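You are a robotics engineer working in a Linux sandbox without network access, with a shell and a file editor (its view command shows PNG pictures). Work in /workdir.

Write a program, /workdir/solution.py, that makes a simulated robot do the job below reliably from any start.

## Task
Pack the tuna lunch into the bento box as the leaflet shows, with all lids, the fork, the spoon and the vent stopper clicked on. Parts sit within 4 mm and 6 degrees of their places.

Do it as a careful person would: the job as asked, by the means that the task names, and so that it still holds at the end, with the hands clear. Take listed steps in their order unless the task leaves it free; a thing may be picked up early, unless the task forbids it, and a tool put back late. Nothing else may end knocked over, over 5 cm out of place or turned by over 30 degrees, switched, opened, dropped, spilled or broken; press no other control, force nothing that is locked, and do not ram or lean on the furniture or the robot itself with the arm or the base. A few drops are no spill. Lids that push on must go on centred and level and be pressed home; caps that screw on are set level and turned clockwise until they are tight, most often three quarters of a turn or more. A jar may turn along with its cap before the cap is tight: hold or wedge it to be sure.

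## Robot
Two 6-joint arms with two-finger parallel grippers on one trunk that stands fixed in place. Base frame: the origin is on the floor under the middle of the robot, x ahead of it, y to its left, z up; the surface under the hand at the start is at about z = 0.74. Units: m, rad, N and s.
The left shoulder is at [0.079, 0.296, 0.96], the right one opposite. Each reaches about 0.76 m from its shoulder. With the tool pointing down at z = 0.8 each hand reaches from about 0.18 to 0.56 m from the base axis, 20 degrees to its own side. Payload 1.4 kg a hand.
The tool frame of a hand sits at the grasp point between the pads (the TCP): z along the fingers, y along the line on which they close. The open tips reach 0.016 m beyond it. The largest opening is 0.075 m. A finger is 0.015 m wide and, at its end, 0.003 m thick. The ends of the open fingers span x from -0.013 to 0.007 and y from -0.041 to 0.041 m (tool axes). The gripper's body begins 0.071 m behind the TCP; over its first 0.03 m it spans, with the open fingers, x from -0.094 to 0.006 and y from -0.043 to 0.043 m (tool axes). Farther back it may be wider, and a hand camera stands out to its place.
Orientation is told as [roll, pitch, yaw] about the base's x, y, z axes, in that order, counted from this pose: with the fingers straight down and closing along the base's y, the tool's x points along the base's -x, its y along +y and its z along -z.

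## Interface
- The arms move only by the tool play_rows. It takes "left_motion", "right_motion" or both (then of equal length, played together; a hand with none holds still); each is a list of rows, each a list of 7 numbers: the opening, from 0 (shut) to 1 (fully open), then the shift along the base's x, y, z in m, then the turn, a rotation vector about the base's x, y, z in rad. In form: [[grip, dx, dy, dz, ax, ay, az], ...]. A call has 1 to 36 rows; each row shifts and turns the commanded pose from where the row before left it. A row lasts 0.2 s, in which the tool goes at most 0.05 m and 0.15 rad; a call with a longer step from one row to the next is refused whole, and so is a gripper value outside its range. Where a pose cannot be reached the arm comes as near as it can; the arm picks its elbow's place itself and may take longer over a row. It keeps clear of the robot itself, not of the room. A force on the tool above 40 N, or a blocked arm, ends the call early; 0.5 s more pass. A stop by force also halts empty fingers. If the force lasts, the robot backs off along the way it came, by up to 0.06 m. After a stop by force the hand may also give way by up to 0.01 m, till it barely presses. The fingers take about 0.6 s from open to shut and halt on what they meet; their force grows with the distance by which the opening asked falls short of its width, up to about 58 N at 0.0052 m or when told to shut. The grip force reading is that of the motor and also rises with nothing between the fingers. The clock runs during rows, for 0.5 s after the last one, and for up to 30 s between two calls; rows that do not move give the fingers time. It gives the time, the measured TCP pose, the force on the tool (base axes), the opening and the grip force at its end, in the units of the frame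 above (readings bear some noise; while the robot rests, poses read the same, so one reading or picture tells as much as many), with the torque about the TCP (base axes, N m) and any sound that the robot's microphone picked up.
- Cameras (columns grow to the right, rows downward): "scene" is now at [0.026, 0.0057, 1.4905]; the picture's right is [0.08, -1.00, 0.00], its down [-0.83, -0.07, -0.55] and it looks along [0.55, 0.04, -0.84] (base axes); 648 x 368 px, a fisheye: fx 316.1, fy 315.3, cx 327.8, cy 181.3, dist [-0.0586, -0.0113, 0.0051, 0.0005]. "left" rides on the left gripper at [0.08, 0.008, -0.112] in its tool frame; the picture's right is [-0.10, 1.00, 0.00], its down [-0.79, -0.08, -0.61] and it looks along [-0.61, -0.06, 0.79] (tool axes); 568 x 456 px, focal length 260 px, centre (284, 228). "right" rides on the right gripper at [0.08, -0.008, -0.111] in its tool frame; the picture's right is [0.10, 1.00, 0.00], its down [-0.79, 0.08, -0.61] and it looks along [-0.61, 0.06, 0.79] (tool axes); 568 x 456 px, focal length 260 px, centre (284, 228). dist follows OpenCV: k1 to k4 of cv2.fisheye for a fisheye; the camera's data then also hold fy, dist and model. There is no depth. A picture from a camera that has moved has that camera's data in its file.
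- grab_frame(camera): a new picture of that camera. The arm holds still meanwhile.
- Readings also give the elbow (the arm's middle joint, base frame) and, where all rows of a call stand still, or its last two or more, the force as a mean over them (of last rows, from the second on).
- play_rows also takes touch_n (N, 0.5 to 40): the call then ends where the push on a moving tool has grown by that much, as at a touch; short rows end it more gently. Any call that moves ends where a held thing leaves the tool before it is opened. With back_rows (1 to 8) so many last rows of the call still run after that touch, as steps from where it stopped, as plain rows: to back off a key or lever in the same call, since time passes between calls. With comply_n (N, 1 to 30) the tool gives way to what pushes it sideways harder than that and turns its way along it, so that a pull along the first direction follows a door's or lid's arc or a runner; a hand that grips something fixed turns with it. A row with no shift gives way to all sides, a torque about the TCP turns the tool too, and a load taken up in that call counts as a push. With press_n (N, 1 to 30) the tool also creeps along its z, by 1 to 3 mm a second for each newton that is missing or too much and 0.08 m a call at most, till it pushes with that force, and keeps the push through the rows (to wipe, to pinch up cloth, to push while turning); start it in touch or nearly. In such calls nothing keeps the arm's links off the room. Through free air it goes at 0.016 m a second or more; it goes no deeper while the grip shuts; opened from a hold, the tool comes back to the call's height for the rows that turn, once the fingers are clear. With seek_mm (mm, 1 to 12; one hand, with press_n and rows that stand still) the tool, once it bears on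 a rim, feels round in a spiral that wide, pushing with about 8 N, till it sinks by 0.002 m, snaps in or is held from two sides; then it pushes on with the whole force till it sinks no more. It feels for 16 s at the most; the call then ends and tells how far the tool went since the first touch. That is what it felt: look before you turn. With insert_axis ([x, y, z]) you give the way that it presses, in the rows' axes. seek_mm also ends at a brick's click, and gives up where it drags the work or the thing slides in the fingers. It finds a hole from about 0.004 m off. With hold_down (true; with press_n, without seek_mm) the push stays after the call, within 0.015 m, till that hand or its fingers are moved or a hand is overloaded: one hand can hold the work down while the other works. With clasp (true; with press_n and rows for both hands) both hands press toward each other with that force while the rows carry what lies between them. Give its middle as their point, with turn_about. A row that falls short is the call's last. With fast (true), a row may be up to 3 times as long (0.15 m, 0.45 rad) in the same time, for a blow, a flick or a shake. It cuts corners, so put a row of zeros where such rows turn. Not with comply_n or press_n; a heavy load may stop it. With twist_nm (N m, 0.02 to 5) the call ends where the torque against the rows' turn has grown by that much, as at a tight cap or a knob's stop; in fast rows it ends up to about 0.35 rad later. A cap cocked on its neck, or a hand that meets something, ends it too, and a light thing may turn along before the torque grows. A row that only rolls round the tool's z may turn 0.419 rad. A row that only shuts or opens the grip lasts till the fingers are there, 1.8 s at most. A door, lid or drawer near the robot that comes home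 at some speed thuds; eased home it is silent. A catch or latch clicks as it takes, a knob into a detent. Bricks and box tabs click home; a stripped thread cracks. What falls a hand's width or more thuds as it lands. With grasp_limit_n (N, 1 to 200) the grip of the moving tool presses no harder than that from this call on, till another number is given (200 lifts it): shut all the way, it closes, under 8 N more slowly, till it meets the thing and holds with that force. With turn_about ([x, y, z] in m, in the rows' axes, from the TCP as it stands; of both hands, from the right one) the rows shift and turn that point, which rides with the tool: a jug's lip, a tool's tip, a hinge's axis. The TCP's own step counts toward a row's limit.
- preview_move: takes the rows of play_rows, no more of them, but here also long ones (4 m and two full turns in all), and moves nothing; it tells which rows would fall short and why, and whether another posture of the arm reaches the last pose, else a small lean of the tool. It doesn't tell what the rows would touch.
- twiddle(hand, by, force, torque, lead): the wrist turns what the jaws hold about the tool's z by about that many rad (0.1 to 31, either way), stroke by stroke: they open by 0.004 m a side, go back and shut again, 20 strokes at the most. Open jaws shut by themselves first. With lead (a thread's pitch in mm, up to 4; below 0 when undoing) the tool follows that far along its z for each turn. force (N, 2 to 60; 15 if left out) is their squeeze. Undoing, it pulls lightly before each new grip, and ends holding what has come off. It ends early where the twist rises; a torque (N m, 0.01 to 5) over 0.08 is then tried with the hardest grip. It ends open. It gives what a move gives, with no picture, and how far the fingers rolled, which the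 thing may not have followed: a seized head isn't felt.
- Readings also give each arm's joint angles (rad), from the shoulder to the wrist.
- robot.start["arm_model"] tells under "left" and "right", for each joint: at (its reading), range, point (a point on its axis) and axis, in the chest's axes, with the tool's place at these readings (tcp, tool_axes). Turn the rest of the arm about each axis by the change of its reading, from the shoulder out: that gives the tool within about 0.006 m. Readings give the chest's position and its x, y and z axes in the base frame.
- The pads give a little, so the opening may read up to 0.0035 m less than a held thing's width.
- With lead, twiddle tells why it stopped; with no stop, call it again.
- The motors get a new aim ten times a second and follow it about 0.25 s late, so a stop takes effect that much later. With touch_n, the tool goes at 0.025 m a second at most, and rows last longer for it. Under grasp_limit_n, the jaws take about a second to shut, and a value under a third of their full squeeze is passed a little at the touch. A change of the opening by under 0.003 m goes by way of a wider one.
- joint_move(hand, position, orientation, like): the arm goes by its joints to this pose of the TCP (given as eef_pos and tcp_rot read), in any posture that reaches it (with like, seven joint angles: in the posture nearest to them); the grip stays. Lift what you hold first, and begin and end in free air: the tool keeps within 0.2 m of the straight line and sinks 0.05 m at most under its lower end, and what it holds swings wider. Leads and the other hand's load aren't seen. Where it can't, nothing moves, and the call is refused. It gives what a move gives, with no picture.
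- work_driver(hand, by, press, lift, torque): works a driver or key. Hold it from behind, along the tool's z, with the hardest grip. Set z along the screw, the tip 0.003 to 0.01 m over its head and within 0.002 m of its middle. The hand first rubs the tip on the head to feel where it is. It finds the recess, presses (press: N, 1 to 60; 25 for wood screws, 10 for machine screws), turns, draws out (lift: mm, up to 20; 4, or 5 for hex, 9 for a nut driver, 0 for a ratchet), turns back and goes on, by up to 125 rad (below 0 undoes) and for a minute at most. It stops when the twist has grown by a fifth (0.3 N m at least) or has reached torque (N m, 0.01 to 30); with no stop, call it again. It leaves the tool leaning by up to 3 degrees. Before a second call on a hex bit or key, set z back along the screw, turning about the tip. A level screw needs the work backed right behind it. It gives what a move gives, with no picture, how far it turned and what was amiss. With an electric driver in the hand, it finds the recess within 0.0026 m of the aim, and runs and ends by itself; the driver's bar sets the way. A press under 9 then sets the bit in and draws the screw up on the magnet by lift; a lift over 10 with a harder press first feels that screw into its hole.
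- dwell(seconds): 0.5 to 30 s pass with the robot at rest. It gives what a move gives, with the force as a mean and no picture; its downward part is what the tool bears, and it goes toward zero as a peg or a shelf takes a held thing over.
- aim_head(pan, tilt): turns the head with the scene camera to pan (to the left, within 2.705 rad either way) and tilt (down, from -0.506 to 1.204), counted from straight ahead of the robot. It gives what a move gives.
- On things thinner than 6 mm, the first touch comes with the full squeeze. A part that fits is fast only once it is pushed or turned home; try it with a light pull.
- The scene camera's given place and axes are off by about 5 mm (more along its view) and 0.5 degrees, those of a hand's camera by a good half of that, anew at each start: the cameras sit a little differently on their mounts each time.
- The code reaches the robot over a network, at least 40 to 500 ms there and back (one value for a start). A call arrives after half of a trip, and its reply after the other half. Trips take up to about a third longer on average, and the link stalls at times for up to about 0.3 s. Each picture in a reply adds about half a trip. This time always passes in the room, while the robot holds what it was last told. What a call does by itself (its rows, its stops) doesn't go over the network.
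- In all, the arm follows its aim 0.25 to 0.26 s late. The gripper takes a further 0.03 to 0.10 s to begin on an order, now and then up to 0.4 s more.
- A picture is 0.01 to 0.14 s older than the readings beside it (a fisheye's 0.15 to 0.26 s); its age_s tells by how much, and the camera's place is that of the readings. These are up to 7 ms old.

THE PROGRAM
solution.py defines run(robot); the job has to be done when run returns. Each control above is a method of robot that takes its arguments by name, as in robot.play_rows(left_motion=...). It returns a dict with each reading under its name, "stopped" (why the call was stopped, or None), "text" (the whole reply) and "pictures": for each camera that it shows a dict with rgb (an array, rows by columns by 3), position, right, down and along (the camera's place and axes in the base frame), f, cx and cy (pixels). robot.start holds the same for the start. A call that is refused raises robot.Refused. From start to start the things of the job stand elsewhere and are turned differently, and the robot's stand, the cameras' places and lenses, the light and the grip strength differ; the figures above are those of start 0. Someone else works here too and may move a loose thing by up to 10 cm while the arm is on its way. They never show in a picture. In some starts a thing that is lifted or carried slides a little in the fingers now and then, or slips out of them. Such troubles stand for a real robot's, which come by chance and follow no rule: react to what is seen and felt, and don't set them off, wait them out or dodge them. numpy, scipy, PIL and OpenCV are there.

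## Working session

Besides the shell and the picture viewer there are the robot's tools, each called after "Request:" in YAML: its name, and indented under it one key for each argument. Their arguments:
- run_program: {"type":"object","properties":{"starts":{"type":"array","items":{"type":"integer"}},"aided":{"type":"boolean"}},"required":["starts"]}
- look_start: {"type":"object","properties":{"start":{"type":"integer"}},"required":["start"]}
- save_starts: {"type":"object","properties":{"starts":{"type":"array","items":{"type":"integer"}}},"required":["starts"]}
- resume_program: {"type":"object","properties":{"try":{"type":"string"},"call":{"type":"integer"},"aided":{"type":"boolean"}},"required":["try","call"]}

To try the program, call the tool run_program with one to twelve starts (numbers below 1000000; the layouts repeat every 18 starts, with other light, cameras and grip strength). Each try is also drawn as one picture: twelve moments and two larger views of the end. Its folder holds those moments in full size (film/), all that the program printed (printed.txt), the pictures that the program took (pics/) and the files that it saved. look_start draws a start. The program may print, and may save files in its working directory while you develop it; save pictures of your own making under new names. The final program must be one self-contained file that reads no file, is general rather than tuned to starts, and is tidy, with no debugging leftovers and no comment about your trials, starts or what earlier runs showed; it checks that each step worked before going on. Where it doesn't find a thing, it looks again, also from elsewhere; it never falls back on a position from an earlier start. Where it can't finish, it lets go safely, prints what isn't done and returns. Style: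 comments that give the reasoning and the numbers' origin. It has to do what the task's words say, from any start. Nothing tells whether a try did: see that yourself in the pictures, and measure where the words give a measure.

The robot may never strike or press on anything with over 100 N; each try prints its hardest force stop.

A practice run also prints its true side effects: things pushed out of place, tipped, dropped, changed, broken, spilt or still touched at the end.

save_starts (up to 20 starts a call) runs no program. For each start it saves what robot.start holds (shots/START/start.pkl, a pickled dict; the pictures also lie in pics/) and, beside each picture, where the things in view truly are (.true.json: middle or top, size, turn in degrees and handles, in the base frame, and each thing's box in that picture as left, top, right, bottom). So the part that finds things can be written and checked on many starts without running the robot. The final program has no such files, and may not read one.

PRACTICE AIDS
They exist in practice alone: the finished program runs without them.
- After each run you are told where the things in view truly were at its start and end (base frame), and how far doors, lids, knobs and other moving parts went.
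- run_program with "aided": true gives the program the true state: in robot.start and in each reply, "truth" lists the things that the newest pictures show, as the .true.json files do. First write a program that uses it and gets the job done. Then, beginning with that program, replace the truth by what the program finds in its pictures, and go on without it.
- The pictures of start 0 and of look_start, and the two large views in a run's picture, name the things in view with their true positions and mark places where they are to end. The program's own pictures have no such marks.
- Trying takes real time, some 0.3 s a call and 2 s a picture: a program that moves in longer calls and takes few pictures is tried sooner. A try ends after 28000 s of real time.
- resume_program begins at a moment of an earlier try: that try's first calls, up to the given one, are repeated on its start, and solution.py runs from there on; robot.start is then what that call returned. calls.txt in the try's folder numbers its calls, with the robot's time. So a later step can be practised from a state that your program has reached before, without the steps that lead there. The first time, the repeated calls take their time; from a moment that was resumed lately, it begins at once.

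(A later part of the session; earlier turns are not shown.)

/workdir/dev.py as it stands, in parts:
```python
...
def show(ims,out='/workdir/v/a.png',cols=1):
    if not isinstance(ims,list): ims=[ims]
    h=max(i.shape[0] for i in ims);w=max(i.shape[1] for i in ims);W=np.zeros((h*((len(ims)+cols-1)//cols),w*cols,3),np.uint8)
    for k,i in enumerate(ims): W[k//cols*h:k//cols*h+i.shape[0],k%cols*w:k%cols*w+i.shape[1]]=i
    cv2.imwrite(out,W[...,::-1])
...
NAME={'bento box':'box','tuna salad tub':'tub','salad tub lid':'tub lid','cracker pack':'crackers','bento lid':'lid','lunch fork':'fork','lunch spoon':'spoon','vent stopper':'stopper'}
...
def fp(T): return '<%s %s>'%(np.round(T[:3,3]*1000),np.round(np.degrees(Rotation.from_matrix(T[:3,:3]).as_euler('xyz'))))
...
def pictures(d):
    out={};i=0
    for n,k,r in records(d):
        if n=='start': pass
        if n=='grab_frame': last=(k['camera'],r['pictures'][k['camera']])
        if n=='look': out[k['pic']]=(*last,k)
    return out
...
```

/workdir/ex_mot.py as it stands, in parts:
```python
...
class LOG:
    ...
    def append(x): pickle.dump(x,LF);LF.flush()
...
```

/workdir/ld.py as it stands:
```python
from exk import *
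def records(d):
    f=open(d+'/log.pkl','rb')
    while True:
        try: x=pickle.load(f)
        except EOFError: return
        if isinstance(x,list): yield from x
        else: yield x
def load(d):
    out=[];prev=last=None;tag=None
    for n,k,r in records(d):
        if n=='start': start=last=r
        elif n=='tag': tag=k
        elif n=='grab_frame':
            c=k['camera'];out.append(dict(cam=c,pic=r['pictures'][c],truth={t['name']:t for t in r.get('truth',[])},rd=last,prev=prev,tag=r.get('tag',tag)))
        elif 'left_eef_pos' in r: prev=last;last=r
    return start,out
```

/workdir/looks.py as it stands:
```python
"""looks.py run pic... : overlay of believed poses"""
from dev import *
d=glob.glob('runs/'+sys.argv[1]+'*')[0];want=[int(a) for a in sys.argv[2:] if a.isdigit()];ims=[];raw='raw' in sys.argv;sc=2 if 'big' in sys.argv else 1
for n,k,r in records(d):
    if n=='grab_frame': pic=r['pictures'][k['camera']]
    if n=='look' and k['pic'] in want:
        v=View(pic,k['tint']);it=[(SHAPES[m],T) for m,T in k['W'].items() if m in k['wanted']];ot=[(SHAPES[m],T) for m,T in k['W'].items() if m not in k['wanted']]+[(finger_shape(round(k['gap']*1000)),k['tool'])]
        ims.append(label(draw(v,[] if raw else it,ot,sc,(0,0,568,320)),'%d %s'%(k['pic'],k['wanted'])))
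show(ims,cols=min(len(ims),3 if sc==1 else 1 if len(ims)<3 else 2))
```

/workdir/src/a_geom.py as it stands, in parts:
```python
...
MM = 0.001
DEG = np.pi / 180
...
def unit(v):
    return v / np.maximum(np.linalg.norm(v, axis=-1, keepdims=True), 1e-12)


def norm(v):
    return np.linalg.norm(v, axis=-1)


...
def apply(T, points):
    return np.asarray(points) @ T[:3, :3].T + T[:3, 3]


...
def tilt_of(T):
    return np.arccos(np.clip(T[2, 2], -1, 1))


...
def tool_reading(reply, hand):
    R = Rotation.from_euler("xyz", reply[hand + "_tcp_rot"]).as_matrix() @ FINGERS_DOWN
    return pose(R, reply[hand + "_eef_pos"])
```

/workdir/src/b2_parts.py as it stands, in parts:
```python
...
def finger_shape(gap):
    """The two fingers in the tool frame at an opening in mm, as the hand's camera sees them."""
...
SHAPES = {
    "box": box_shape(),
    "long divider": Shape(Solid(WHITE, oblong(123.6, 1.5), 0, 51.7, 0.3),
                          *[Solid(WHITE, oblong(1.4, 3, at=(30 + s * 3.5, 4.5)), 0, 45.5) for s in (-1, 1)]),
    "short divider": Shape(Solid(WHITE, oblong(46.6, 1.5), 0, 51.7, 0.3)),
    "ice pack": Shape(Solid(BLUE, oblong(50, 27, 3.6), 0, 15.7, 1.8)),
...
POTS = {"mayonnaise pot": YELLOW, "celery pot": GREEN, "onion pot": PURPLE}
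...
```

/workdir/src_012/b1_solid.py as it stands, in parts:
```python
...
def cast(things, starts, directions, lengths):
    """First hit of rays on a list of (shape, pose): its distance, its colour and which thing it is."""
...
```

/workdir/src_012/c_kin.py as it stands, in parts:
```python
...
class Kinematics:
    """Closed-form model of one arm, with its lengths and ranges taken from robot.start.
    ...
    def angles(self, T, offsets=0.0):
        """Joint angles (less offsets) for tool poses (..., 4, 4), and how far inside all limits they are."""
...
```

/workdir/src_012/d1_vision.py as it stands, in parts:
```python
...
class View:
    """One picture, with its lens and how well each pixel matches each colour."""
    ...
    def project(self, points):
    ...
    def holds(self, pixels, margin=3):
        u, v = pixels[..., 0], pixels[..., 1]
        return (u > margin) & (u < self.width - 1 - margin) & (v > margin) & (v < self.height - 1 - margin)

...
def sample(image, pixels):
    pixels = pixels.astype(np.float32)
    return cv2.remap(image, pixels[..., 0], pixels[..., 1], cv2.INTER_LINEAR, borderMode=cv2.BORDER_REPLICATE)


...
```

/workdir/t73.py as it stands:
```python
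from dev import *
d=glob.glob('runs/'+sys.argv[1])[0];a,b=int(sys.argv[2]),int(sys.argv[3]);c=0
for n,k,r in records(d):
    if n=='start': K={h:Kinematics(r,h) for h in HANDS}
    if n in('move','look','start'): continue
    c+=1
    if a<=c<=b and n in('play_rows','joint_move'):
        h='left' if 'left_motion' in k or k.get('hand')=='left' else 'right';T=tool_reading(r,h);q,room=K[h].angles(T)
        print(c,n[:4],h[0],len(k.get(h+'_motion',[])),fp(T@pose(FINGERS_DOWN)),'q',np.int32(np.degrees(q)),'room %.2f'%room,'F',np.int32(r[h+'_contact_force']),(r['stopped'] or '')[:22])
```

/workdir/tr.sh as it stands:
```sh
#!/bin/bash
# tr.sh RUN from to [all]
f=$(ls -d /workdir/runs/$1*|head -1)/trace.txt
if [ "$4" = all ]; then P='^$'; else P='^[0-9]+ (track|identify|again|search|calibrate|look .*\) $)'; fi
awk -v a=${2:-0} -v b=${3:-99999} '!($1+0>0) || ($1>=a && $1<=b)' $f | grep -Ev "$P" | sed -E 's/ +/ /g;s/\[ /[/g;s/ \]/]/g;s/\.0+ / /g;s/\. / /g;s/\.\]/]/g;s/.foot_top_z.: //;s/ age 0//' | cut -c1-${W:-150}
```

```bash
cd /workdir; export OMP_NUM_THREADS=1 OPENBLAS_NUM_THREADS=1; python - <<'E'
from dev import *
for n,k,r in records('runs/013_start37'):
    if n=='move' and 385<=k['call']<=425: print(k['call'],'q',np.degrees(k['q']).round(1),'err',np.degrees(k['q']-k['got']).round(1),'bias',np.degrees(k['bias']).round(1),k['free'])
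E
```

```text
385 q [-59.4  75.4  29.4  23.5  21.5 -19.8] err [ 0.2 -0.  -0.4  1.4 -0.1 -0.1] bias [-0.4  0.9 -1.4  0.7  0.5  0.1] False
387 q [  3.6  50.   56.1  82.1 -48.3 106.3] err [ 0.  -1.7  2.7 -2.1 -0.8 -0.8] bias [-0.4  0.9 -1.4  0.7  0.5  0.1] True
389 q [  3.3  70.2  19.1  99.3 -48.9 105.8] err [ 0.1  0.2  3.2 12.8  1.1  0.3] bias [-0.4 -0.6  1.  -1.2 -0.2 -0.6] True
391 q [  3.   69.8  22.8  95.5 -48.6 105.5] err [-0.1 -0.3 -2.6  3.7 -0.7  0.2] bias [-0.4 -0.5  3.9  5.7  0.8 -0.4] True
393 q [  2.8  69.9  25.7  92.4 -48.2 105.1] err [-0.  -0.   0.8  1.3 -0.1 -0. ] bias [-0.4 -0.7  1.6  5.7  0.2 -0.3] True
394 q [  2.8  69.9  25.7  92.3 -48.2 105.1] err [-0.1 -0.5  0.5  0.7  0.4 -0.3] bias [-0.4 -0.7  2.2  5.7  0.1 -0.3] True
395 q [  2.8  69.9  25.7  92.4 -48.3 105.1] err [ 0.  -0.7  1.3  0.8 -0.2 -0.4] bias [-0.5 -1.   2.6  5.7  0.4 -0.5] True
396 q [  2.8  69.9  25.7  92.4 -48.2 105.1] err [ 0.  -0.1  0.   0.7 -0.1 -0.2] bias [-0.4 -1.6  3.7  5.7  0.3 -0.8] True
397 q [  2.8  70.4  26.7  91.  -48.2 105.1] err [ 0.   0.7 -0.2 -1.1  0.4 -0.2] bias [-0.4 -1.7  3.8  5.7  0.3 -0.9] False
398 q [  2.8  70.7  27.2  90.1 -48.3 105.1] err [ 0.1  1.2 -0.4 -1.8  0.4 -0.3] bias [-0.4 -1.7  3.8  5.7  0.3 -0.9] False
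399 q [  2.8  71.   27.6  89.3 -48.3 105.1] err [-0.   1.6 -0.  -2.5  0.4 -0.4] bias [-0.4 -1.7  3.8  5.7  0.3 -0.9] False
400 q [  3.   71.4  28.   88.5 -48.3 105.1] err [ 0.   1.8  0.6 -3.   0.3 -0.3] bias [-0.4 -1.7  3.8  5.7  0.3 -0.9] False
401 q [  2.9  69.1  24.4  94.5 -48.3 105. ] err [ 0.1  0.5 -1.9  3.3 -0.1  0.6] bias [-0.4 -1.7  3.8  5.7  0.3 -0.9] True
403 q [  2.3  61.6  41.1  83.1 -48.6 102.1] err [ 0.1  0.3  0.9 -7.3 -0.4 -0.1] bias [-0.4 -1.2  2.   5.7  0.2 -0.3] True
404 q [  2.3  61.9  41.4  82.5 -48.7 102.1] err [ 0.1  0.4 -1.  -1.7  0.1  0.1] bias [-0.3 -1.1  2.8 -0.9 -0.1 -0.4] True
405 q [  2.3  61.9  41.4  82.5 -48.7 102.1] err [-0.  -0.1  0.3 -0.5  0.3  0.1] bias [-0.3 -0.8  1.9 -2.4 -0.1 -0.4] True
406 q [  2.3  61.9  41.4  82.5 -48.7 102.1] err [-0.   0.1  0.1 -0.3  0.3 -0. ] bias [-0.3 -0.9  2.1 -2.8  0.1 -0.3] True
407 q [  2.3  62.5  42.1  81.2 -48.7 102.1] err [ 0.   1.2 -0.4 -0.3  0.4  0.7] bias [-0.3 -0.9  2.2 -3.   0.3 -0.3] False
408 q [  2.4  61.5  39.1  85.2 -48.7 102.2] err [-0.   0.4 -0.7  1.5 -0.3 -0.1] bias [-0.3 -0.9  2.2 -3.   0.3 -0.3] True
410 q [  2.8  75.7  11.8 100.3 -48.6 104.8] err [ 0.1  1.5  0.9 12.4  0.3  0.6] bias [-0.3 -0.6  1.5 -1.7  0.1 -0.4] True
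411 q [  3.   75.6  13.3  99.  -48.6 104.8] err [-0.1  0.3 -3.1 11.2  2.4  0.1] bias [-0.3  0.8  2.3  5.7  0.2  0.1] True
412 q [  3.   75.6  14.2  98.  -48.6 104.8] err [ 0.3  0.3 -0.9 12.2  0.2  0.1] bias [-0.3  0.9 -0.4  5.7  2.4  0.2] True
414 q [  2.8  75.6  14.2  98.  -48.6 104.8] err [ 0.2  0.   0.3 12.6  1.   0.2] bias [-0.2  1.1 -1.2  5.7  2.5  0.2] True
416 q [  2.8  75.5  14.2  98.  -48.6 104.8] err [-0.1 -0.6 -0.5 13.5  1.9  0.1] bias [-0.2  1.1 -1.2  5.7  2.5  0.2] True
418 q [  3.   75.5  14.2  98.  -48.6 104.8] err [-0.1  0.8 -0.1 13.2  0.7 -0.8] bias [-0.2  1.1 -1.2  5.7  2.5  0.2] True
420 q [  3.   75.6  15.9  96.3 -48.6 104.8] err [-0.4 -0.   1.  10.6  1.9 -1.2] bias [-0.2  1.1 -1.2  5.7  2.5  0.2] False
421 q [  3.1  74.3  13.7  99.9 -48.5 105. ] err [ 0.1 -0.3 -0.7 13.1 -1.3 -0.1] bias [-0.2  1.1 -1.2  5.7  2.5  0.2] True
423 q [  2.2  71.   22.3  92.6 -46.5 103.3] err [ 0.1 -0.4  2.1  2.2 -1.4 -0.3] bias [-0.1  0.9 -1.8  5.7  1.3  0.2] True
424 q [  2.2  71.   22.3  92.6 -46.5 103.3] err [-0.   0.3 -0.9  2.  -0.1 -0. ] bias [-0.1  0.6  0.1  5.7  0.1 -0. ] True
425 q [  2.3  71.   22.3  92.6 -46.6 103.3] err [-0.  -0.6  0.9  2.5  0.1 -0. ] bias [-0.1  0.8 -0.7  5.7  0.  -0.1] True
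```

```bash
cd /workdir; export OMP_NUM_THREADS=1 OPENBLAS_NUM_THREADS=1; python t73.py 013_start37 387 420 | cut -c1-120 | sed -n '1,5p;17,24p'; ls runs/013_start37/film; python looks.py 013_start37 $(grep -E "^(388|390|413) look" runs/013_start37/trace.txt | awk '{print $5}') raw
```

```text
387 play l 25 <[513. 234. 842.] [   5.  -48. -102.]> q [  3  51  53  84 -47 107] room 0.19 F [-4  0  0] 
389 play l 8 <[624. 232. 858.] [  27.  -44. -117.]> q [  3  70  15  86 -49 105] room 0.11 F [-22  -6  -3] 
391 play l 8 <[567. 232. 809.] [   6.  -48. -102.]> q [  3  70  25  91 -47 105] room 0.17 F [ 1 -2 -1] 
393 play l 4 <[572. 230. 812.] [   8.  -48. -103.]> q [  2  69  24  91 -48 105] room 0.19 F [-7 -3 -3] 
394 play l 2 <[568. 229. 808.] [   7.  -49. -102.]> q [  2  70  25  91 -48 105] room 0.18 F [ 1 -1 -2] 
407 play l 3 <[549. 222. 811.] [  5. -49. -99.]> q [  2  61  42  81 -49 101] room 0.29 F [3 1 5] 
408 play l 4 <[554. 225. 823.] [   7.  -48. -101.]> q [  2  61  39  83 -48 102] room 0.27 F [-4  0  0] 
410 play l 6 <[626. 229. 840.] [  25.  -44. -115.]> q [  2  74  10  87 -48 104] room 0.05 F [-20  -4   0] 
411 play l 7 <[606. 227. 808.] [  18.  -49. -110.]> q [  3  75  16  87 -51 104] room 0.12 F [10 -2 -2] 
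412 play l 3 <[617. 230. 811.] [  21.  -45. -113.]> q [  2  75  15  85 -48 104] room 0.10 F [-18  -6  -2] 
413 play l 2 <[627. 227. 810.] [  25.  -45. -116.]> q [  2  75  15  82 -50 104] room 0.11 F [14  1 -2] stopped in row 2 
414 join l 0 <[622. 226. 816.] [  23.  -45. -114.]> q [  2  75  13  85 -49 104] room 0.09 F [7 1 0] 
415 play l 11 <[626. 228. 813.] [  25.  -45. -115.]> q [  2  76  13  84 -50 104] room 0.08 F [1 0 0] stopped in row 6 (l
00_0s.png
01_58s.png
02_138s.png
03_214s.png
04_328s.png
05_512s.png
06_789s.png
07_907s.png
08_1122s.png
09_1381s.png
10_1561s.png
11_1696s.png
```

View /workdir/v/a.png

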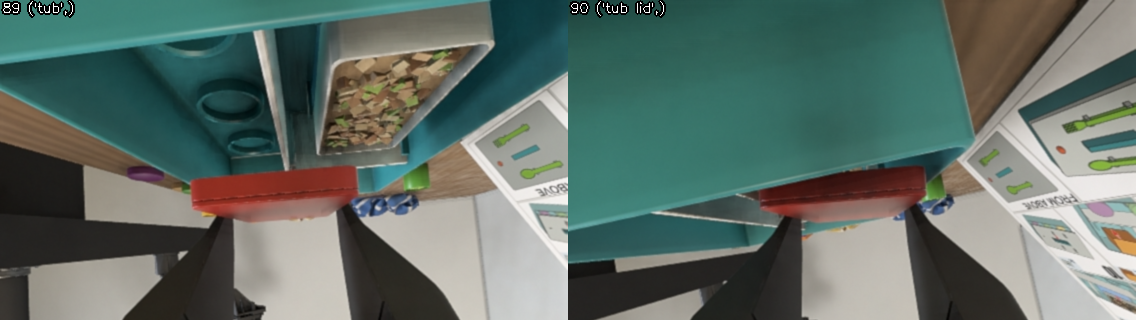

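```bash
cd /workdir; export OMP_NUM_THREADS=1 OPENBLAS_NUM_THREADS=1; python - <<'E'
from dev import *
c=0
for n,k,r in records('runs/013_start37'):
    if n=='start':
        K=Kinematics(r,'left');print(np.degrees(K.low),np.degrees(K.high),np.degrees(r['arm_model']['left']['range']))
    if n in('move','look','start'): continue
    c+=1
    if c in(387,389,391,396,403,410,411,412): print(c,np.degrees(r['left_joint angles']).round(1),np.degrees(K.angles(tool_reading(r,'left'))[0]).round(1),r['left_torque'],[l for l in r['text'].split('\n') if 'allow' in l][:1])
mx=[]
for d in sorted(glob.glob('runs/01[23]*')):
    for n,k,r in records(d):
        if n=='move' and k['q'][3]>1.48: mx.append(np.degrees([k['q'][3],k['got'][3],k['got'][4],k['got'][5],k['got'][2]]))
mx=np.array(mx);print(len(mx))
for lo in range(85,105,2):
    m=mx[(mx[:,0]>=lo)&(mx[:,0]<lo+2)]
    if len(m): print(lo,len(m),np.percentile(m[:,0]-m[:,1],[10,50,90]),m[:,1].max())
E
```

```text
[-114.59  -88.    -11.75  -74.25  -88.   -118.  ] [114.59 118.   161.25 101.75  88.   118.  ] [[-148.  173.]
 [ -88.  118.]
 [   0.    0.]
 [   2.  175.]
 [ -88.   88.]
 [   2.  178.]
 [-118.  118.]]
387 [  -3.6   51.6    0.    67.2   70.5   42.5 -107. ] [  3.5  51.7  53.4  84.3 -47.5 107. ] [-0.03, -0.03, 0.01] ["left joints allow a turn about the tool's z of: [0.175, -4.014]"]
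389 [  -3.2   70.1    0.    29.5   72.9   40.1 -105.5] [  3.2  70.   15.9  86.5 -50.  105.5] [0.15, -1.87, -0.07] ["left joints allow a turn about the tool's z of: [0.175, 0.0]"]
391 [  -3.1   70.2    0.    39.    78.2   42.1 -105.3] [  3.1  70.1  25.4  91.8 -47.9 105.2] [-0.02, -1.14, 0.07] ["left joints allow a turn about the tool's z of: [0.175, 0.0]"]
396 [  -2.8   69.9    0.    39.6   77.8   41.9 -105.3] [  2.8  70.   25.7  91.7 -48.1 105.3] [0.03, -1.06, 0.03] ["left joints allow a turn about the tool's z of: [0.175, 0.0]"]
403 [  -2.3   61.3    0.    53.9   76.8   41.8 -102.3] [  2.3  61.3  40.2  90.5 -48.2 102.3] [0.03, 0.03, -0.01] ["left joints allow a turn about the tool's z of: [0.175, -0.698]"]
410 [  -2.7   73.6    0.    25.9   73.4   41.2 -104.1] [  2.7  74.3  10.9  87.9 -48.8 104.2] [0.22, -1.56, -0.04] ["left joints allow a turn about the tool's z of: [0.175, 0.0]"]
411 [  -3.1   75.3    0.    30.1   74.1   39.  -104.8] [  3.1  75.3  16.3  87.8 -51.  104.7] [-0.01, -1.0, 0.03] ["left joints allow a turn about the tool's z of: [0.175, 0.0]"]
412 [  -2.8   75.2    0.    28.9   72.1   41.2 -104.8] [  2.8  75.3  15.1  85.8 -48.8 104.7] [-0.06, -1.86, 0.06] ["left joints allow a turn about the tool's z of: [0.175, 0.0]"]
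539
85 78 [-0.88 -0.05  0.75] 92.7977168491225
87 81 [-0.89  0.04  0.83] 91.56236824186354
89 98 [-0.62  0.02  0.75] 92.08055796219108
91 85 [-0.55  0.09  2.04] 94.26005047260726
93 103 [-0.31  0.17  1.03] 95.49272678025807
95 35 [-0.6   0.04  7.07] 97.56315000491969
97 31 [-0.6  -0.03 12.63] 99.12523676990796
99 15 [ 6.61 14.23 16.59] 99.25837844079273
101 5 [ 1.02 15.61 16.84] 100.98905654183913
```

```bash
cd /workdir; export OMP_NUM_THREADS=1 OPENBLAS_NUM_THREADS=1; grep -E "^(388|390|392|402|409) look" runs/013_start37/trace.txt; python - <<'E'
from dev import *
P=pictures('runs/013_start37')
for i in (88,89,90,91): print(i,P[i][2]['call'],np.round(P[i][1]['position'],3),fp(P[i][2]['camera']),fp(P[i][2]['camera']@P[i][2]['W']['box']))
ims=[cv2.imread('runs/013_start37/film/06_789s.png')[...,::-1],cv2.resize(P[88][1]['rgb'],None,fx=1,fy=1)]
show(ims,cols=2)
E
```

```text
388 look left pic 89 (tub) 
390 look left pic 90 (tub lid) 
392 look left pic 91 (tub lid) 
402 look left pic 92 (tub lid) 
409 look left pic 93 (tub lid) 
88 381 [ 0.34 -0.18  0.81] <[ 352. -155.  803.] [93. -4. 56.]> <[518. 191. 740.] [ -0.  -0. -96.]>
89 388 [0.54 0.37 0.86] <[534. 372. 851.] [ 93.  -4. -11.]> <[518. 190. 740.] [ -0.  -0. -96.]>
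90 390 [0.64 0.37 0.87] <[638. 375. 861.] [ 94. -19. -10.]> <[518. 190. 740.] [ -0.  -0. -96.]>
91 392 [0.59 0.36 0.82] <[585. 372. 818.] [ 93.  -4. -10.]> <[517. 190. 740.] [ -0.  -0. -96.]>
```

View /workdir/v/a.png

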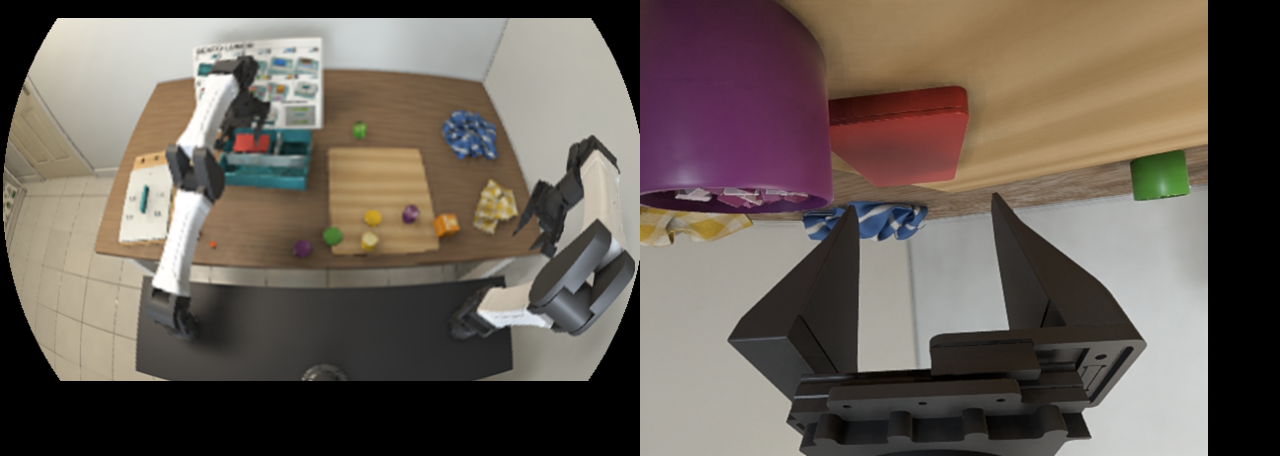

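```bash
cd /workdir; export OMP_NUM_THREADS=1 OPENBLAS_NUM_THREADS=1; python - <<'E'
from dev import *
rows=[]
for d in sorted(glob.glob('runs/01[23]*')):
    last=-9
    for n,k,r in records(d):
        if n=='move':
            e=np.degrees(k['cmd']-k['got'])
            rows.append((*np.degrees(k['cmd']),*e,k['free']))
            if k['free'] and np.abs(e).max()>5 and k['call']>last+12 and not d.endswith(('23','34')): last=k['call'];print(d[5:],k['call'],k['hand'][0],'cmd',np.int32(np.degrees(k['cmd'])),'err',np.int32(e))
R=np.array(rows);m=R[(R[:,3]>92)&(R[:,-1]>0)&(np.abs(R[:,9])<3)];print(len(m));print(np.int32(m[::max(1,len(m)//14),:6]))
E
```

```text
012_start27 552 l cmd [-36  72  11  72 -21  36] err [ 0  2 -5  3  0  0]
013_start37 389 l cmd [  2  69  19  98 -48 105] err [ 0  0  4 11  1  0]
013_start37 410 l cmd [  2  75  13  98 -48 104] err [ 0  1  2 10  0  0]
013_start37 423 l cmd [  2  71  20  98 -45 103] err [0 0 0 8 0 0]
013_start37 440 l cmd [  2  69  17  96 -47  97] err [ 0  1 -3  6  0  0]
013_start37 457 l cmd [  2  76   9  90 -46  97] err [ 0  3 -5  6  0  0]
013_start37 470 l cmd [  1  77   9  90 -46  97] err [ 0  2 -5  4  0  0]
013_start37 488 l cmd [  2  80  10  87 -50  99] err [ 0  4 -6  3  2 -1]
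013_start37 827 l cmd [-16  71   0  93   0  -1] err [  0   5 -10   7   0   0]
013_start38 261 r cmd [ 53  74   0  67 -20  29] err [ 0  2 -5  2  0  0]
196
[[ -37   -9   94   94    0    5]
 [ -37   -8   95   97    0    2]
 [  61   60   35   95   17 -113]
 [ -37   -9   94   94    0    8]
 [ -37   -9   94   94    0    5]
 [  77   12   76   94   -1    0]
 [ -37   -8   93   96   -1    5]
 [  62   58   36   93    6   41]
 [ -37   -9   94   94    0    5]
 [ -37   -7   93   94    0   10]
 [ -38   -8   94   94    0    1]
 [ -37  -10   94   93    0    4]
 [ -37   -8   94   97    0    3]
 [ -11   67   18   92    0 -100]]
```

```bash
cd /workdir; export OMP_NUM_THREADS=1 OPENBLAS_NUM_THREADS=1; W=130 ./tr.sh 013_start24 276 300 all | grep -v "box" | head -30; W=130 ./tr.sh 013_start28 319 375 | head -50; python looks.py 013_start24 $(grep -E "^(28[89]|29[0-2]) look" runs/013_start24/trace.txt | awk '{print $5}')
```

```text
276 track onion pot 0.384 0.265 0.731
276 look left pic 62 (onion pot) 
276 seated onion pot False True True [0.2 -1.1 0.5 0.1 -0.6 0]
276 ===== mayonnaise pot lid sim 530 real 596 cpu 49
280 identify mayonnaise pot lid (( lid 1 0.740 38.200))
280 identify celery pot lid (( lid 0 0.730 38.600))
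280 look right pic 63 (mayonnaise pot lid) 
280 route mayonnaise pot lid 0.790 ((right 0 10 [272 -329 769] 64 0) (right 1 10 [236 110 797] 50 0))
282 track mayonnaise pot lid 0.736 0.216 1.289
282 look right pic 64 (mayonnaise pot lid) 
286 at grasp [-0.6 0.3 0.1 -0.2 0 -0.2]
287 gap mayonnaise pot lid 0.045 <[-1.8 0.2 18.9] [175.1 8.6 149.4]>
287 route mayonnaise pot lid 0.745 ((right 1 10 [235 110 797] 50 0))
289 track mayonnaise pot 0.150 0.335 0.324
289 again mayonnaise pot 0.143 0.322 False
289 look right pic 65 (mayonnaise pot) MISSING
291 track mayonnaise pot 0.149 0.232 0.284
291 again mayonnaise pot 0.112 0.238 False
291 look right pic 66 (mayonnaise pot) MISSING
293 TROUBLE mayonnaise pot lid what it goes on can't be seen
293 route mayonnaise pot lid 0.643 ((right 1 10 [254 53 797] 50 0))
295 track mayonnaise pot 0.074 0.343 0.922
295 again mayonnaise pot 0.077 0.343 False
295 look right pic 68 (mayonnaise pot) MISSING
297 track mayonnaise pot 0.027 0.337 0.133
297 again mayonnaise pot 0.048 0.351 False
297 look right pic 69 (mayonnaise pot) MISSING
299 TROUBLE mayonnaise pot lid what it goes on can't be seen
299 route mayonnaise pot lid 0.641 ((right 1 10 [252 48 797] 50 0))
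319 seated mayonnaise pot lid True True True [-0.1 -0.1 -0.1 0 0 -0]
319 truth mayonnaise pot lid [-77.1 -48.8 42] yaw 12 {'tilt': 0, [0.777, 0.787]} box (0.342 0.043 0.771) -76.000
319 ===== celery pot lid sim 568 real 668 cpu 67
319 route celery pot lid 1.255 ((right 0 10 [222 -160 768] 64 0) (right 1 10 [289 32 799] 50 0))
325 at grasp [-1.3 0.3 -0.1 0 0 0]
326 gap celery pot lid 0.045 <[-1.9 1.3 20.2] [170.3 2.6 104.8]>
326 route celery pot lid 0.139 ((right 1 10 [289 32 799] 50 0))
329 watcher None
330 aimed [-0.2 1.4 45.7 0.4 0.6 -0]
332 aimed [0.6 -0.2 23.8 0.1 0.1 -0]
336 creep [0.6 -0.3 6.8 0.1 -0.1 0]
337 probe 7 [0.8 -0.6 3.2 -0 -0.1 -0] [-1.6 -1.7 0.5]
339 down -1 [1 -0.7 -2.3 -0 -0.2 -0] [-1.3 -2.3 1.5]
340 pushed 6 0 [0.1 0.4 -0.7 -0 -0.1 0.1] [0.6 1.8 6.5]
341 pushed 10 0 [-0.1 0.3 -1.5 -0 -0.2 0.1] [1.3 1.1 10.9]
345 seated celery pot lid False True True [1 -0.1 -2.4 -0.2 -0.1 0]
345 truth celery pot lid [-0.2 -50.4 41] yaw -75 {'tilt': 0, [0.776, 0.786]} box (0.342 0.043 0.771) -76.000
345 press celery pot lid right 1.921 <[293.9 57 798.5] [180 50 -120]>
353 pushed 10 0 [-4.5 -4.3 -8.7 -1.3 0.9 0.4] [0.5 0.9 4.7]
354 pushed 15 0 [-11.5 -12.9 -16.8 -3.6 2.8 0.5] [1.9 4.4 7.8]
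355 reply right right hand out of reach, approached as far as the arm can: row 1 (row 1: the arm would meet the robot's body; shor
356 pushed 20 0 [-5.6 -2 -6.6 -1 0.9 1] [1.7 2.6 -3.3]
362 look right pic 80 (celery pot lid) MISSING
364 look right pic 81 (celery pot lid) MISSING
364 seated celery pot lid False False False [4.6 -0.7 -8.3 -1.4 -0.5 0]
364 truth celery pot lid [-29.7 -37.6 27] yaw -114 {'tilt': 90, [0.735, 0.799]} box (0.336 0.030 0.771) -75.000
364 TROUBLE celery pot lid it can't be seen in its place
368 route celery pot lid inf None
372 route celery pot lid 0.906 ((left 0 20 [282 15 769] 64 0) (left 1 20 [283 22 797] 50 0))
374 look left pic 86 (celery pot lid) MISSING
374 TROUBLE celery pot lid it has gone from its place
```

View /workdir/v/a.png

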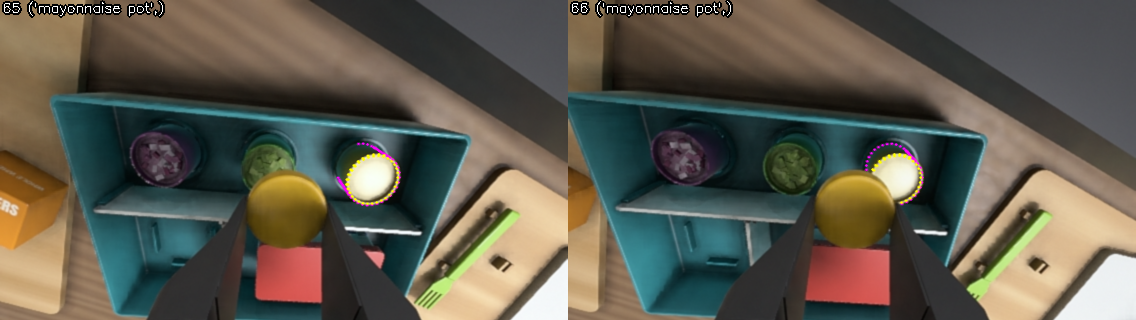

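```bash
cd /workdir; export OMP_NUM_THREADS=1 OPENBLAS_NUM_THREADS=1; grep -E "truth (celery|onion|mayonnaise) pot" runs/013_start28/trace.txt | cut -c1-130| head -8; grep -E "heard" runs/013_start28/trace.txt | tr '\n' ';'; python looks.py 013_start28 $(grep -E "^(32[6-9]|33[0-9]|34[0-9]|36[0-4]) look" runs/013_start28/trace.txt | awk '{print $5}') raw; python t73.py 013_start28 349 358
```

```text
209 truth mayonnaise pot [-78.1 -48.6  24. ] yaw 165.0 {'tilt': 0, 'foot_top_z': [0.744, 0.784]} age 0 box (0.343 0.043 0.771) -76
256 truth celery pot [ -0.9 -49.2  24. ] yaw 98.0 {'tilt': 180, 'foot_top_z': [0.744, 0.784]} age 0 box (0.342 0.043 0.771) -76.00
280 truth onion pot [ 79.6 -48.7  24. ] yaw -36.0 {'tilt': 0, 'foot_top_z': [0.744, 0.784]} age 0 box (0.342 0.043 0.771) -76.000
319 truth mayonnaise pot lid [-77.1 -48.8  42. ] yaw 12.0 {'tilt': 0, 'foot_top_z': [0.777, 0.787]} age 0 box (0.342 0.043 0.771) 
345 truth celery pot lid [ -0.2 -50.4  41. ] yaw -75.0 {'tilt': 0, 'foot_top_z': [0.776, 0.786]} age 0 box (0.342 0.043 0.771) -76
364 truth celery pot lid [-29.7 -37.6  27. ] yaw -114.0 {'tilt': 90, 'foot_top_z': [0.735, 0.799]} age 0 box (0.336 0.030 0.771) -
445 truth onion pot lid [ 78.  -48.9  42. ] yaw -10.0 {'tilt': 0, 'foot_top_z': [0.777, 0.787]} age 0 box (0.336 0.030 0.771) -75.
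176 reply right heard: snap;315 reply right heard: snap;441 reply right heard: snap;496 reply left heard: snap;560 reply left heard: snap;617 reply left heard: snap;685 reply right heard: snap;349 play r 5 <[298.  68. 821.] [  2. -53.  58.]> q [ 56  22 120 -15   3  -1] room 0.72 F [0 0 1] 
350 play r 3 <[297.  68. 814.] [  2. -52.  58.]> q [ 56  24 120 -17   3  -1] room 0.71 F [0 0 2] 
351 play r 2 <[298.  68. 814.] [  2. -52.  58.]> q [ 55  24 120 -16   3  -1] room 0.71 F [ 0 -1  0] 
352 play r 4 <[299.  68. 804.] [  2. -52.  58.]> q [ 55  26 120 -19   3  -1] room 0.71 F [0 0 2] 
353 play r 4 <[294.  64. 798.] [  2. -51.  58.]> q [ 56  26 120 -18   3  -1] room 0.71 F [0 0 4] 
354 play r 3 <[287.  56. 790.] [  2. -48.  58.]> q [ 56  26 121 -15   3  -1] room 0.70 F [1 4 7] 
355 play r 3 <[293.  67. 801.] [  2. -52.  58.]> q [ 56  26 120 -18   3  -1] room 0.71 F [ 0  2 -1] stopped in row 2 (righ
356 join r 0 <[294.  66. 801.] [  2. -51.  59.]> q [ 56  26 120 -18   4  -1] room 0.71 F [ 1  2 -3] 
357 play r 2 <[296.  67. 802.] [  2. -52.  58.]> q [ 55  26 120 -18   3  -1] room 0.71 F [ 0 -1  0] 
358 play r 5 <[300.  67. 830.] [  1. -52.  58.]> q [ 55  21 119 -13   3  -1] room 0.73 F [ 0  0 -1] 
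```

View /workdir/v/a.png

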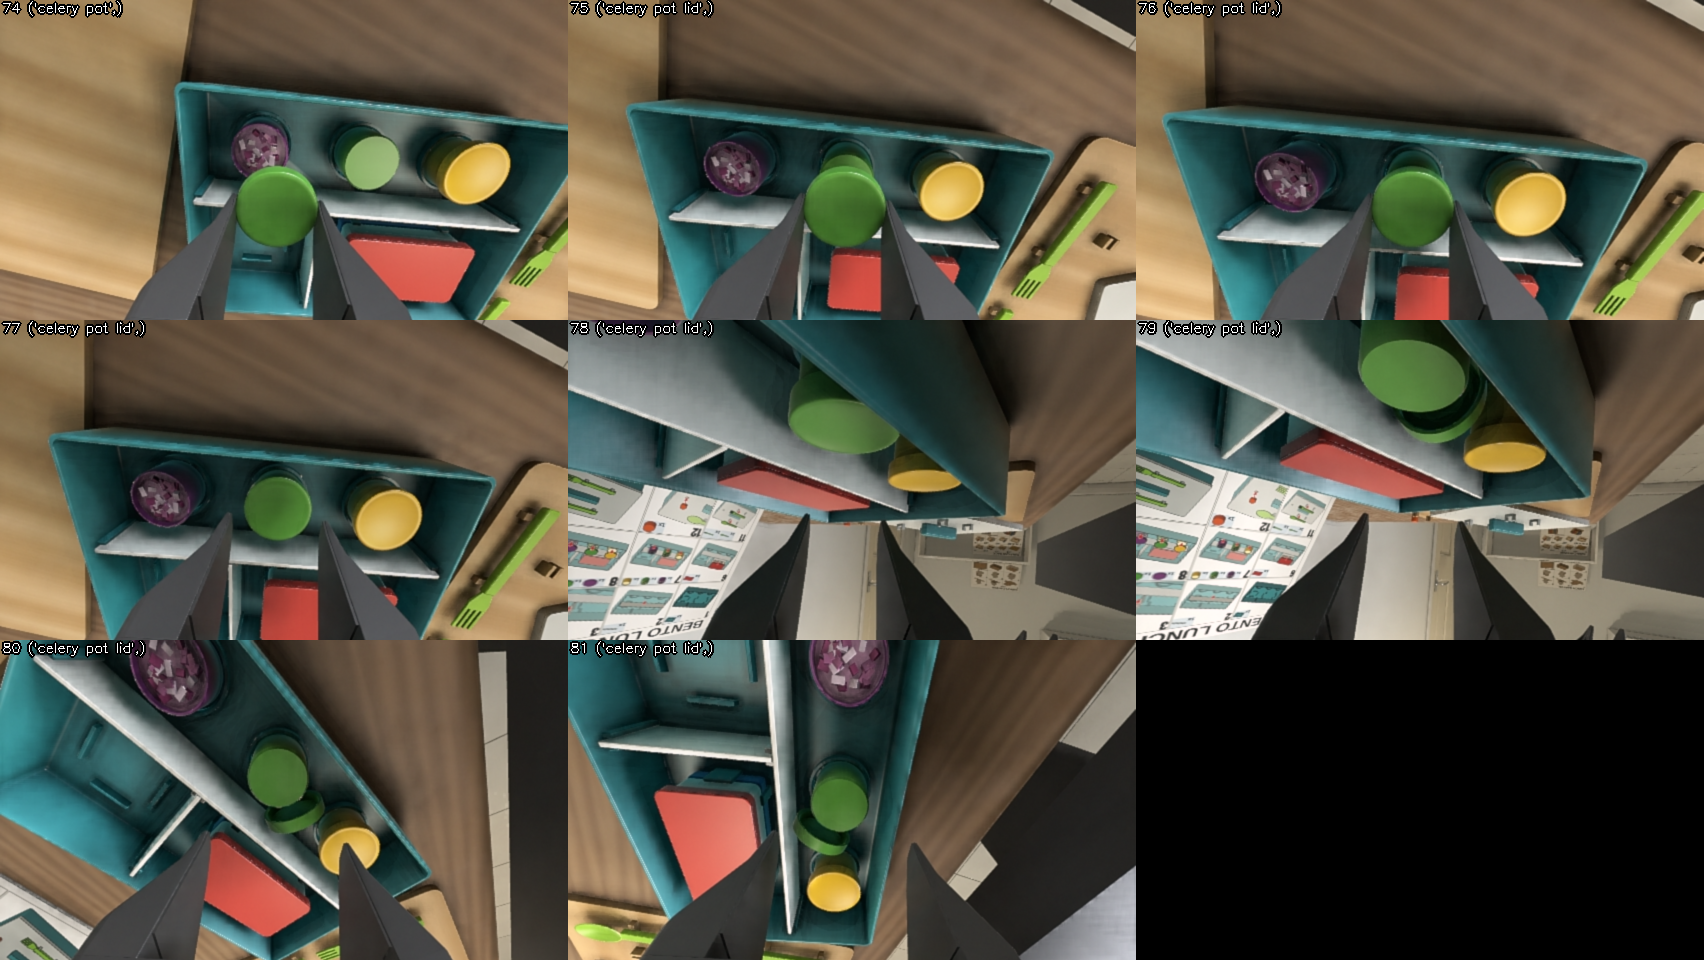

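```bash
cd /workdir; export OMP_NUM_THREADS=1 OPENBLAS_NUM_THREADS=1; cat > t74.py <<'E'
from dev import *
D=np.array([(x,y) for x in np.linspace(-1,1,15) for y in np.linspace(-1,1,15) if x*x+y*y<=1])*0.012
rows=collections.defaultdict(list)
for d in sorted(glob.glob('runs/01[23]*')):
    tr={};cnt=collections.Counter()
    for n,k,r in records(d):
        if n=='grab_frame': pic=r['pictures'][k['camera']]
        if n=='look':
            v=None
            for N in [*POTS,*[p+' lid' for p in POTS]]:
                if N in k['seen'] and N in tr and cnt[N]<5 and not (N in POTS and N+' lid' in k['W'] and norm((k['W'][N]-k['W'][N+' lid'])[:3,3])<0.06):
                    T=k['W'][N];f=unit(-T[:3,3])@T[:3,2]
                    if abs(f)<0.3: continue
                    v=v or View(pic,k['tint']);cnt[N]+=1
                    lid=N.endswith('lid')
                    z=(0.0098 if lid else 0.036) if f>0 else 0
                    P=apply(T,np.c_[D,np.full(len(D),z)]);uv=v.project(P)
                    if not v.holds(uv).all(): continue
                    oth=[(SHAPES[m],W) for m,W in k['W'].items() if m!=N]+[(finger_shape(round(k['gap']/MM)),k['tool'])]
                    if np.isfinite(cast(oth,0*P,unit(P),norm(P)-.002)[0]).any(): continue
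                    s=sample(v.hsv[...,1],uv[None])[0];val=sample(v.hsv[...,2],uv[None])[0]
                    A=np.c_[D,np.ones(len(D))];res=lambda a:np.std(a-A@np.linalg.lstsq(A,a,rcond=None)[0])
                    wrong=N in POTS and abs(tilt_of(k['camera']@T)/DEG-tr[N]['tilt'])>100
                    if N=='celery pot' and d.endswith(('28','10')): print(d[-2:],k['pic'],'f %.2f'%f,round(tilt_of(k['camera']@T)/DEG),tr[N]['tilt'],'sat %.2f rough %.3f'%(np.median(s),res(val)/val.mean()));continue
                    rows[N,(f>0)!=wrong].append((np.median(s),res(val)/val.mean(),res(s),norm(T[:3,3])))
            continue
        if n=='move': continue
        for t in r.get('truth') or []: tr[NAME.get(t['name'],t['name'])]=t
np.set_printoptions(precision=3)
for k,v in sorted(rows.items()):
    v=np.array(v);print(k,len(v),'sat',np.percentile(v[:,0],[0,5,50,95,100]),'rough',np.percentile(v[:,1],[0,5,50,95,100]))
E
python t74.py
```

```text
28 51 f 0.30 90 90 sat 0.53 rough 0.062
28 55 f 0.82 0 180 sat 0.56 rough 0.008
28 56 f 0.78 0 180 sat 0.55 rough 0.016
28 57 f 0.68 1 179 sat 0.51 rough 0.072
28 58 f 0.68 1 179 sat 0.56 rough 0.076
('celery pot', np.True_) 64 sat [0.363 0.377 0.46  0.504 0.573] rough [0.066 0.096 0.175 0.255 0.279]
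('celery pot lid', np.True_) 53 sat [0.197 0.34  0.571 0.616 0.621] rough [0.004 0.006 0.019 0.101 0.139]
('mayonnaise pot', np.True_) 68 sat [0.088 0.169 0.299 0.387 0.637] rough [0.002 0.012 0.053 0.088 0.333]
('mayonnaise pot lid', np.True_) 59 sat [0.384 0.518 0.772 0.833 0.849] rough [0.001 0.003 0.016 0.067 0.107]
('onion pot', np.True_) 68 sat [0.173 0.202 0.25  0.28  0.316] rough [0.155 0.168 0.198 0.307 0.421]
('onion pot lid', np.True_) 50 sat [0.151 0.271 0.445 0.515 0.538] rough [0.006 0.006 0.022 0.081 0.111]
```

```bash
cd /workdir; export OMP_NUM_THREADS=1 OPENBLAS_NUM_THREADS=1; sed -i 's/res=lambda a:np.std(a-A@np.linalg.lstsq(A,a,rcond=None)\[0\])/res=lambda a:np.median(np.abs(a-sample(cv2.medianBlur(v.hsv[...,2],5),uv[None])[0]))/; s/if abs(f)<0.3: continue/if abs(f)<0.4: continue/; s/cnt\[N\]<5/cnt[N]<9/' t74.py; sed -i 's/rows\[N,(f>0)!=wrong\].append/N=="mayonnaise pot" and np.median(s)>.45 and print(d,k["pic"],np.median(s),f);rows[N,(f>0)!=wrong].append/; s/precision=3/precision=4/; s/rough %.3f/rough %.4f/' t74.py; python t74.py
```

```text
28 55 f 0.82 0 180 sat 0.56 rough 0.0013
28 56 f 0.78 0 180 sat 0.55 rough 0.0018
28 57 f 0.68 1 179 sat 0.51 rough 0.0032
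28 58 f 0.68 1 179 sat 0.56 rough 0.0027
28 59 f 0.77 1 180 sat 0.59 rough 0.0010
28 74 f 0.94 1 180 sat 0.36 rough 0.0011
('celery pot', np.True_) 79 sat [0.3635 0.3774 0.4591 0.5024 0.5729] rough [0.0066 0.0155 0.0309 0.0507 0.0717]
('celery pot lid', np.True_) 60 sat [0.1966 0.3349 0.5669 0.6142 0.621 ] rough [0.0003 0.0003 0.0014 0.0022 0.003 ]
('mayonnaise pot', np.True_) 92 sat [0.0879 0.1597 0.2903 0.3777 0.4118] rough [0.0004 0.0006 0.0027 0.0071 0.0092]
('mayonnaise pot lid', np.True_) 66 sat [0.3837 0.5183 0.7775 0.8422 0.8573] rough [0.0003 0.0005 0.001  0.0022 0.0028]
('onion pot', np.True_) 79 sat [0.1728 0.1983 0.2442 0.2738 0.3159] rough [0.0223 0.0258 0.0351 0.0711 0.1104]
('onion pot lid', np.True_) 61 sat [0.1509 0.2776 0.4409 0.5143 0.5379] rough [0.0005 0.0007 0.0017 0.0027 0.0031]
```

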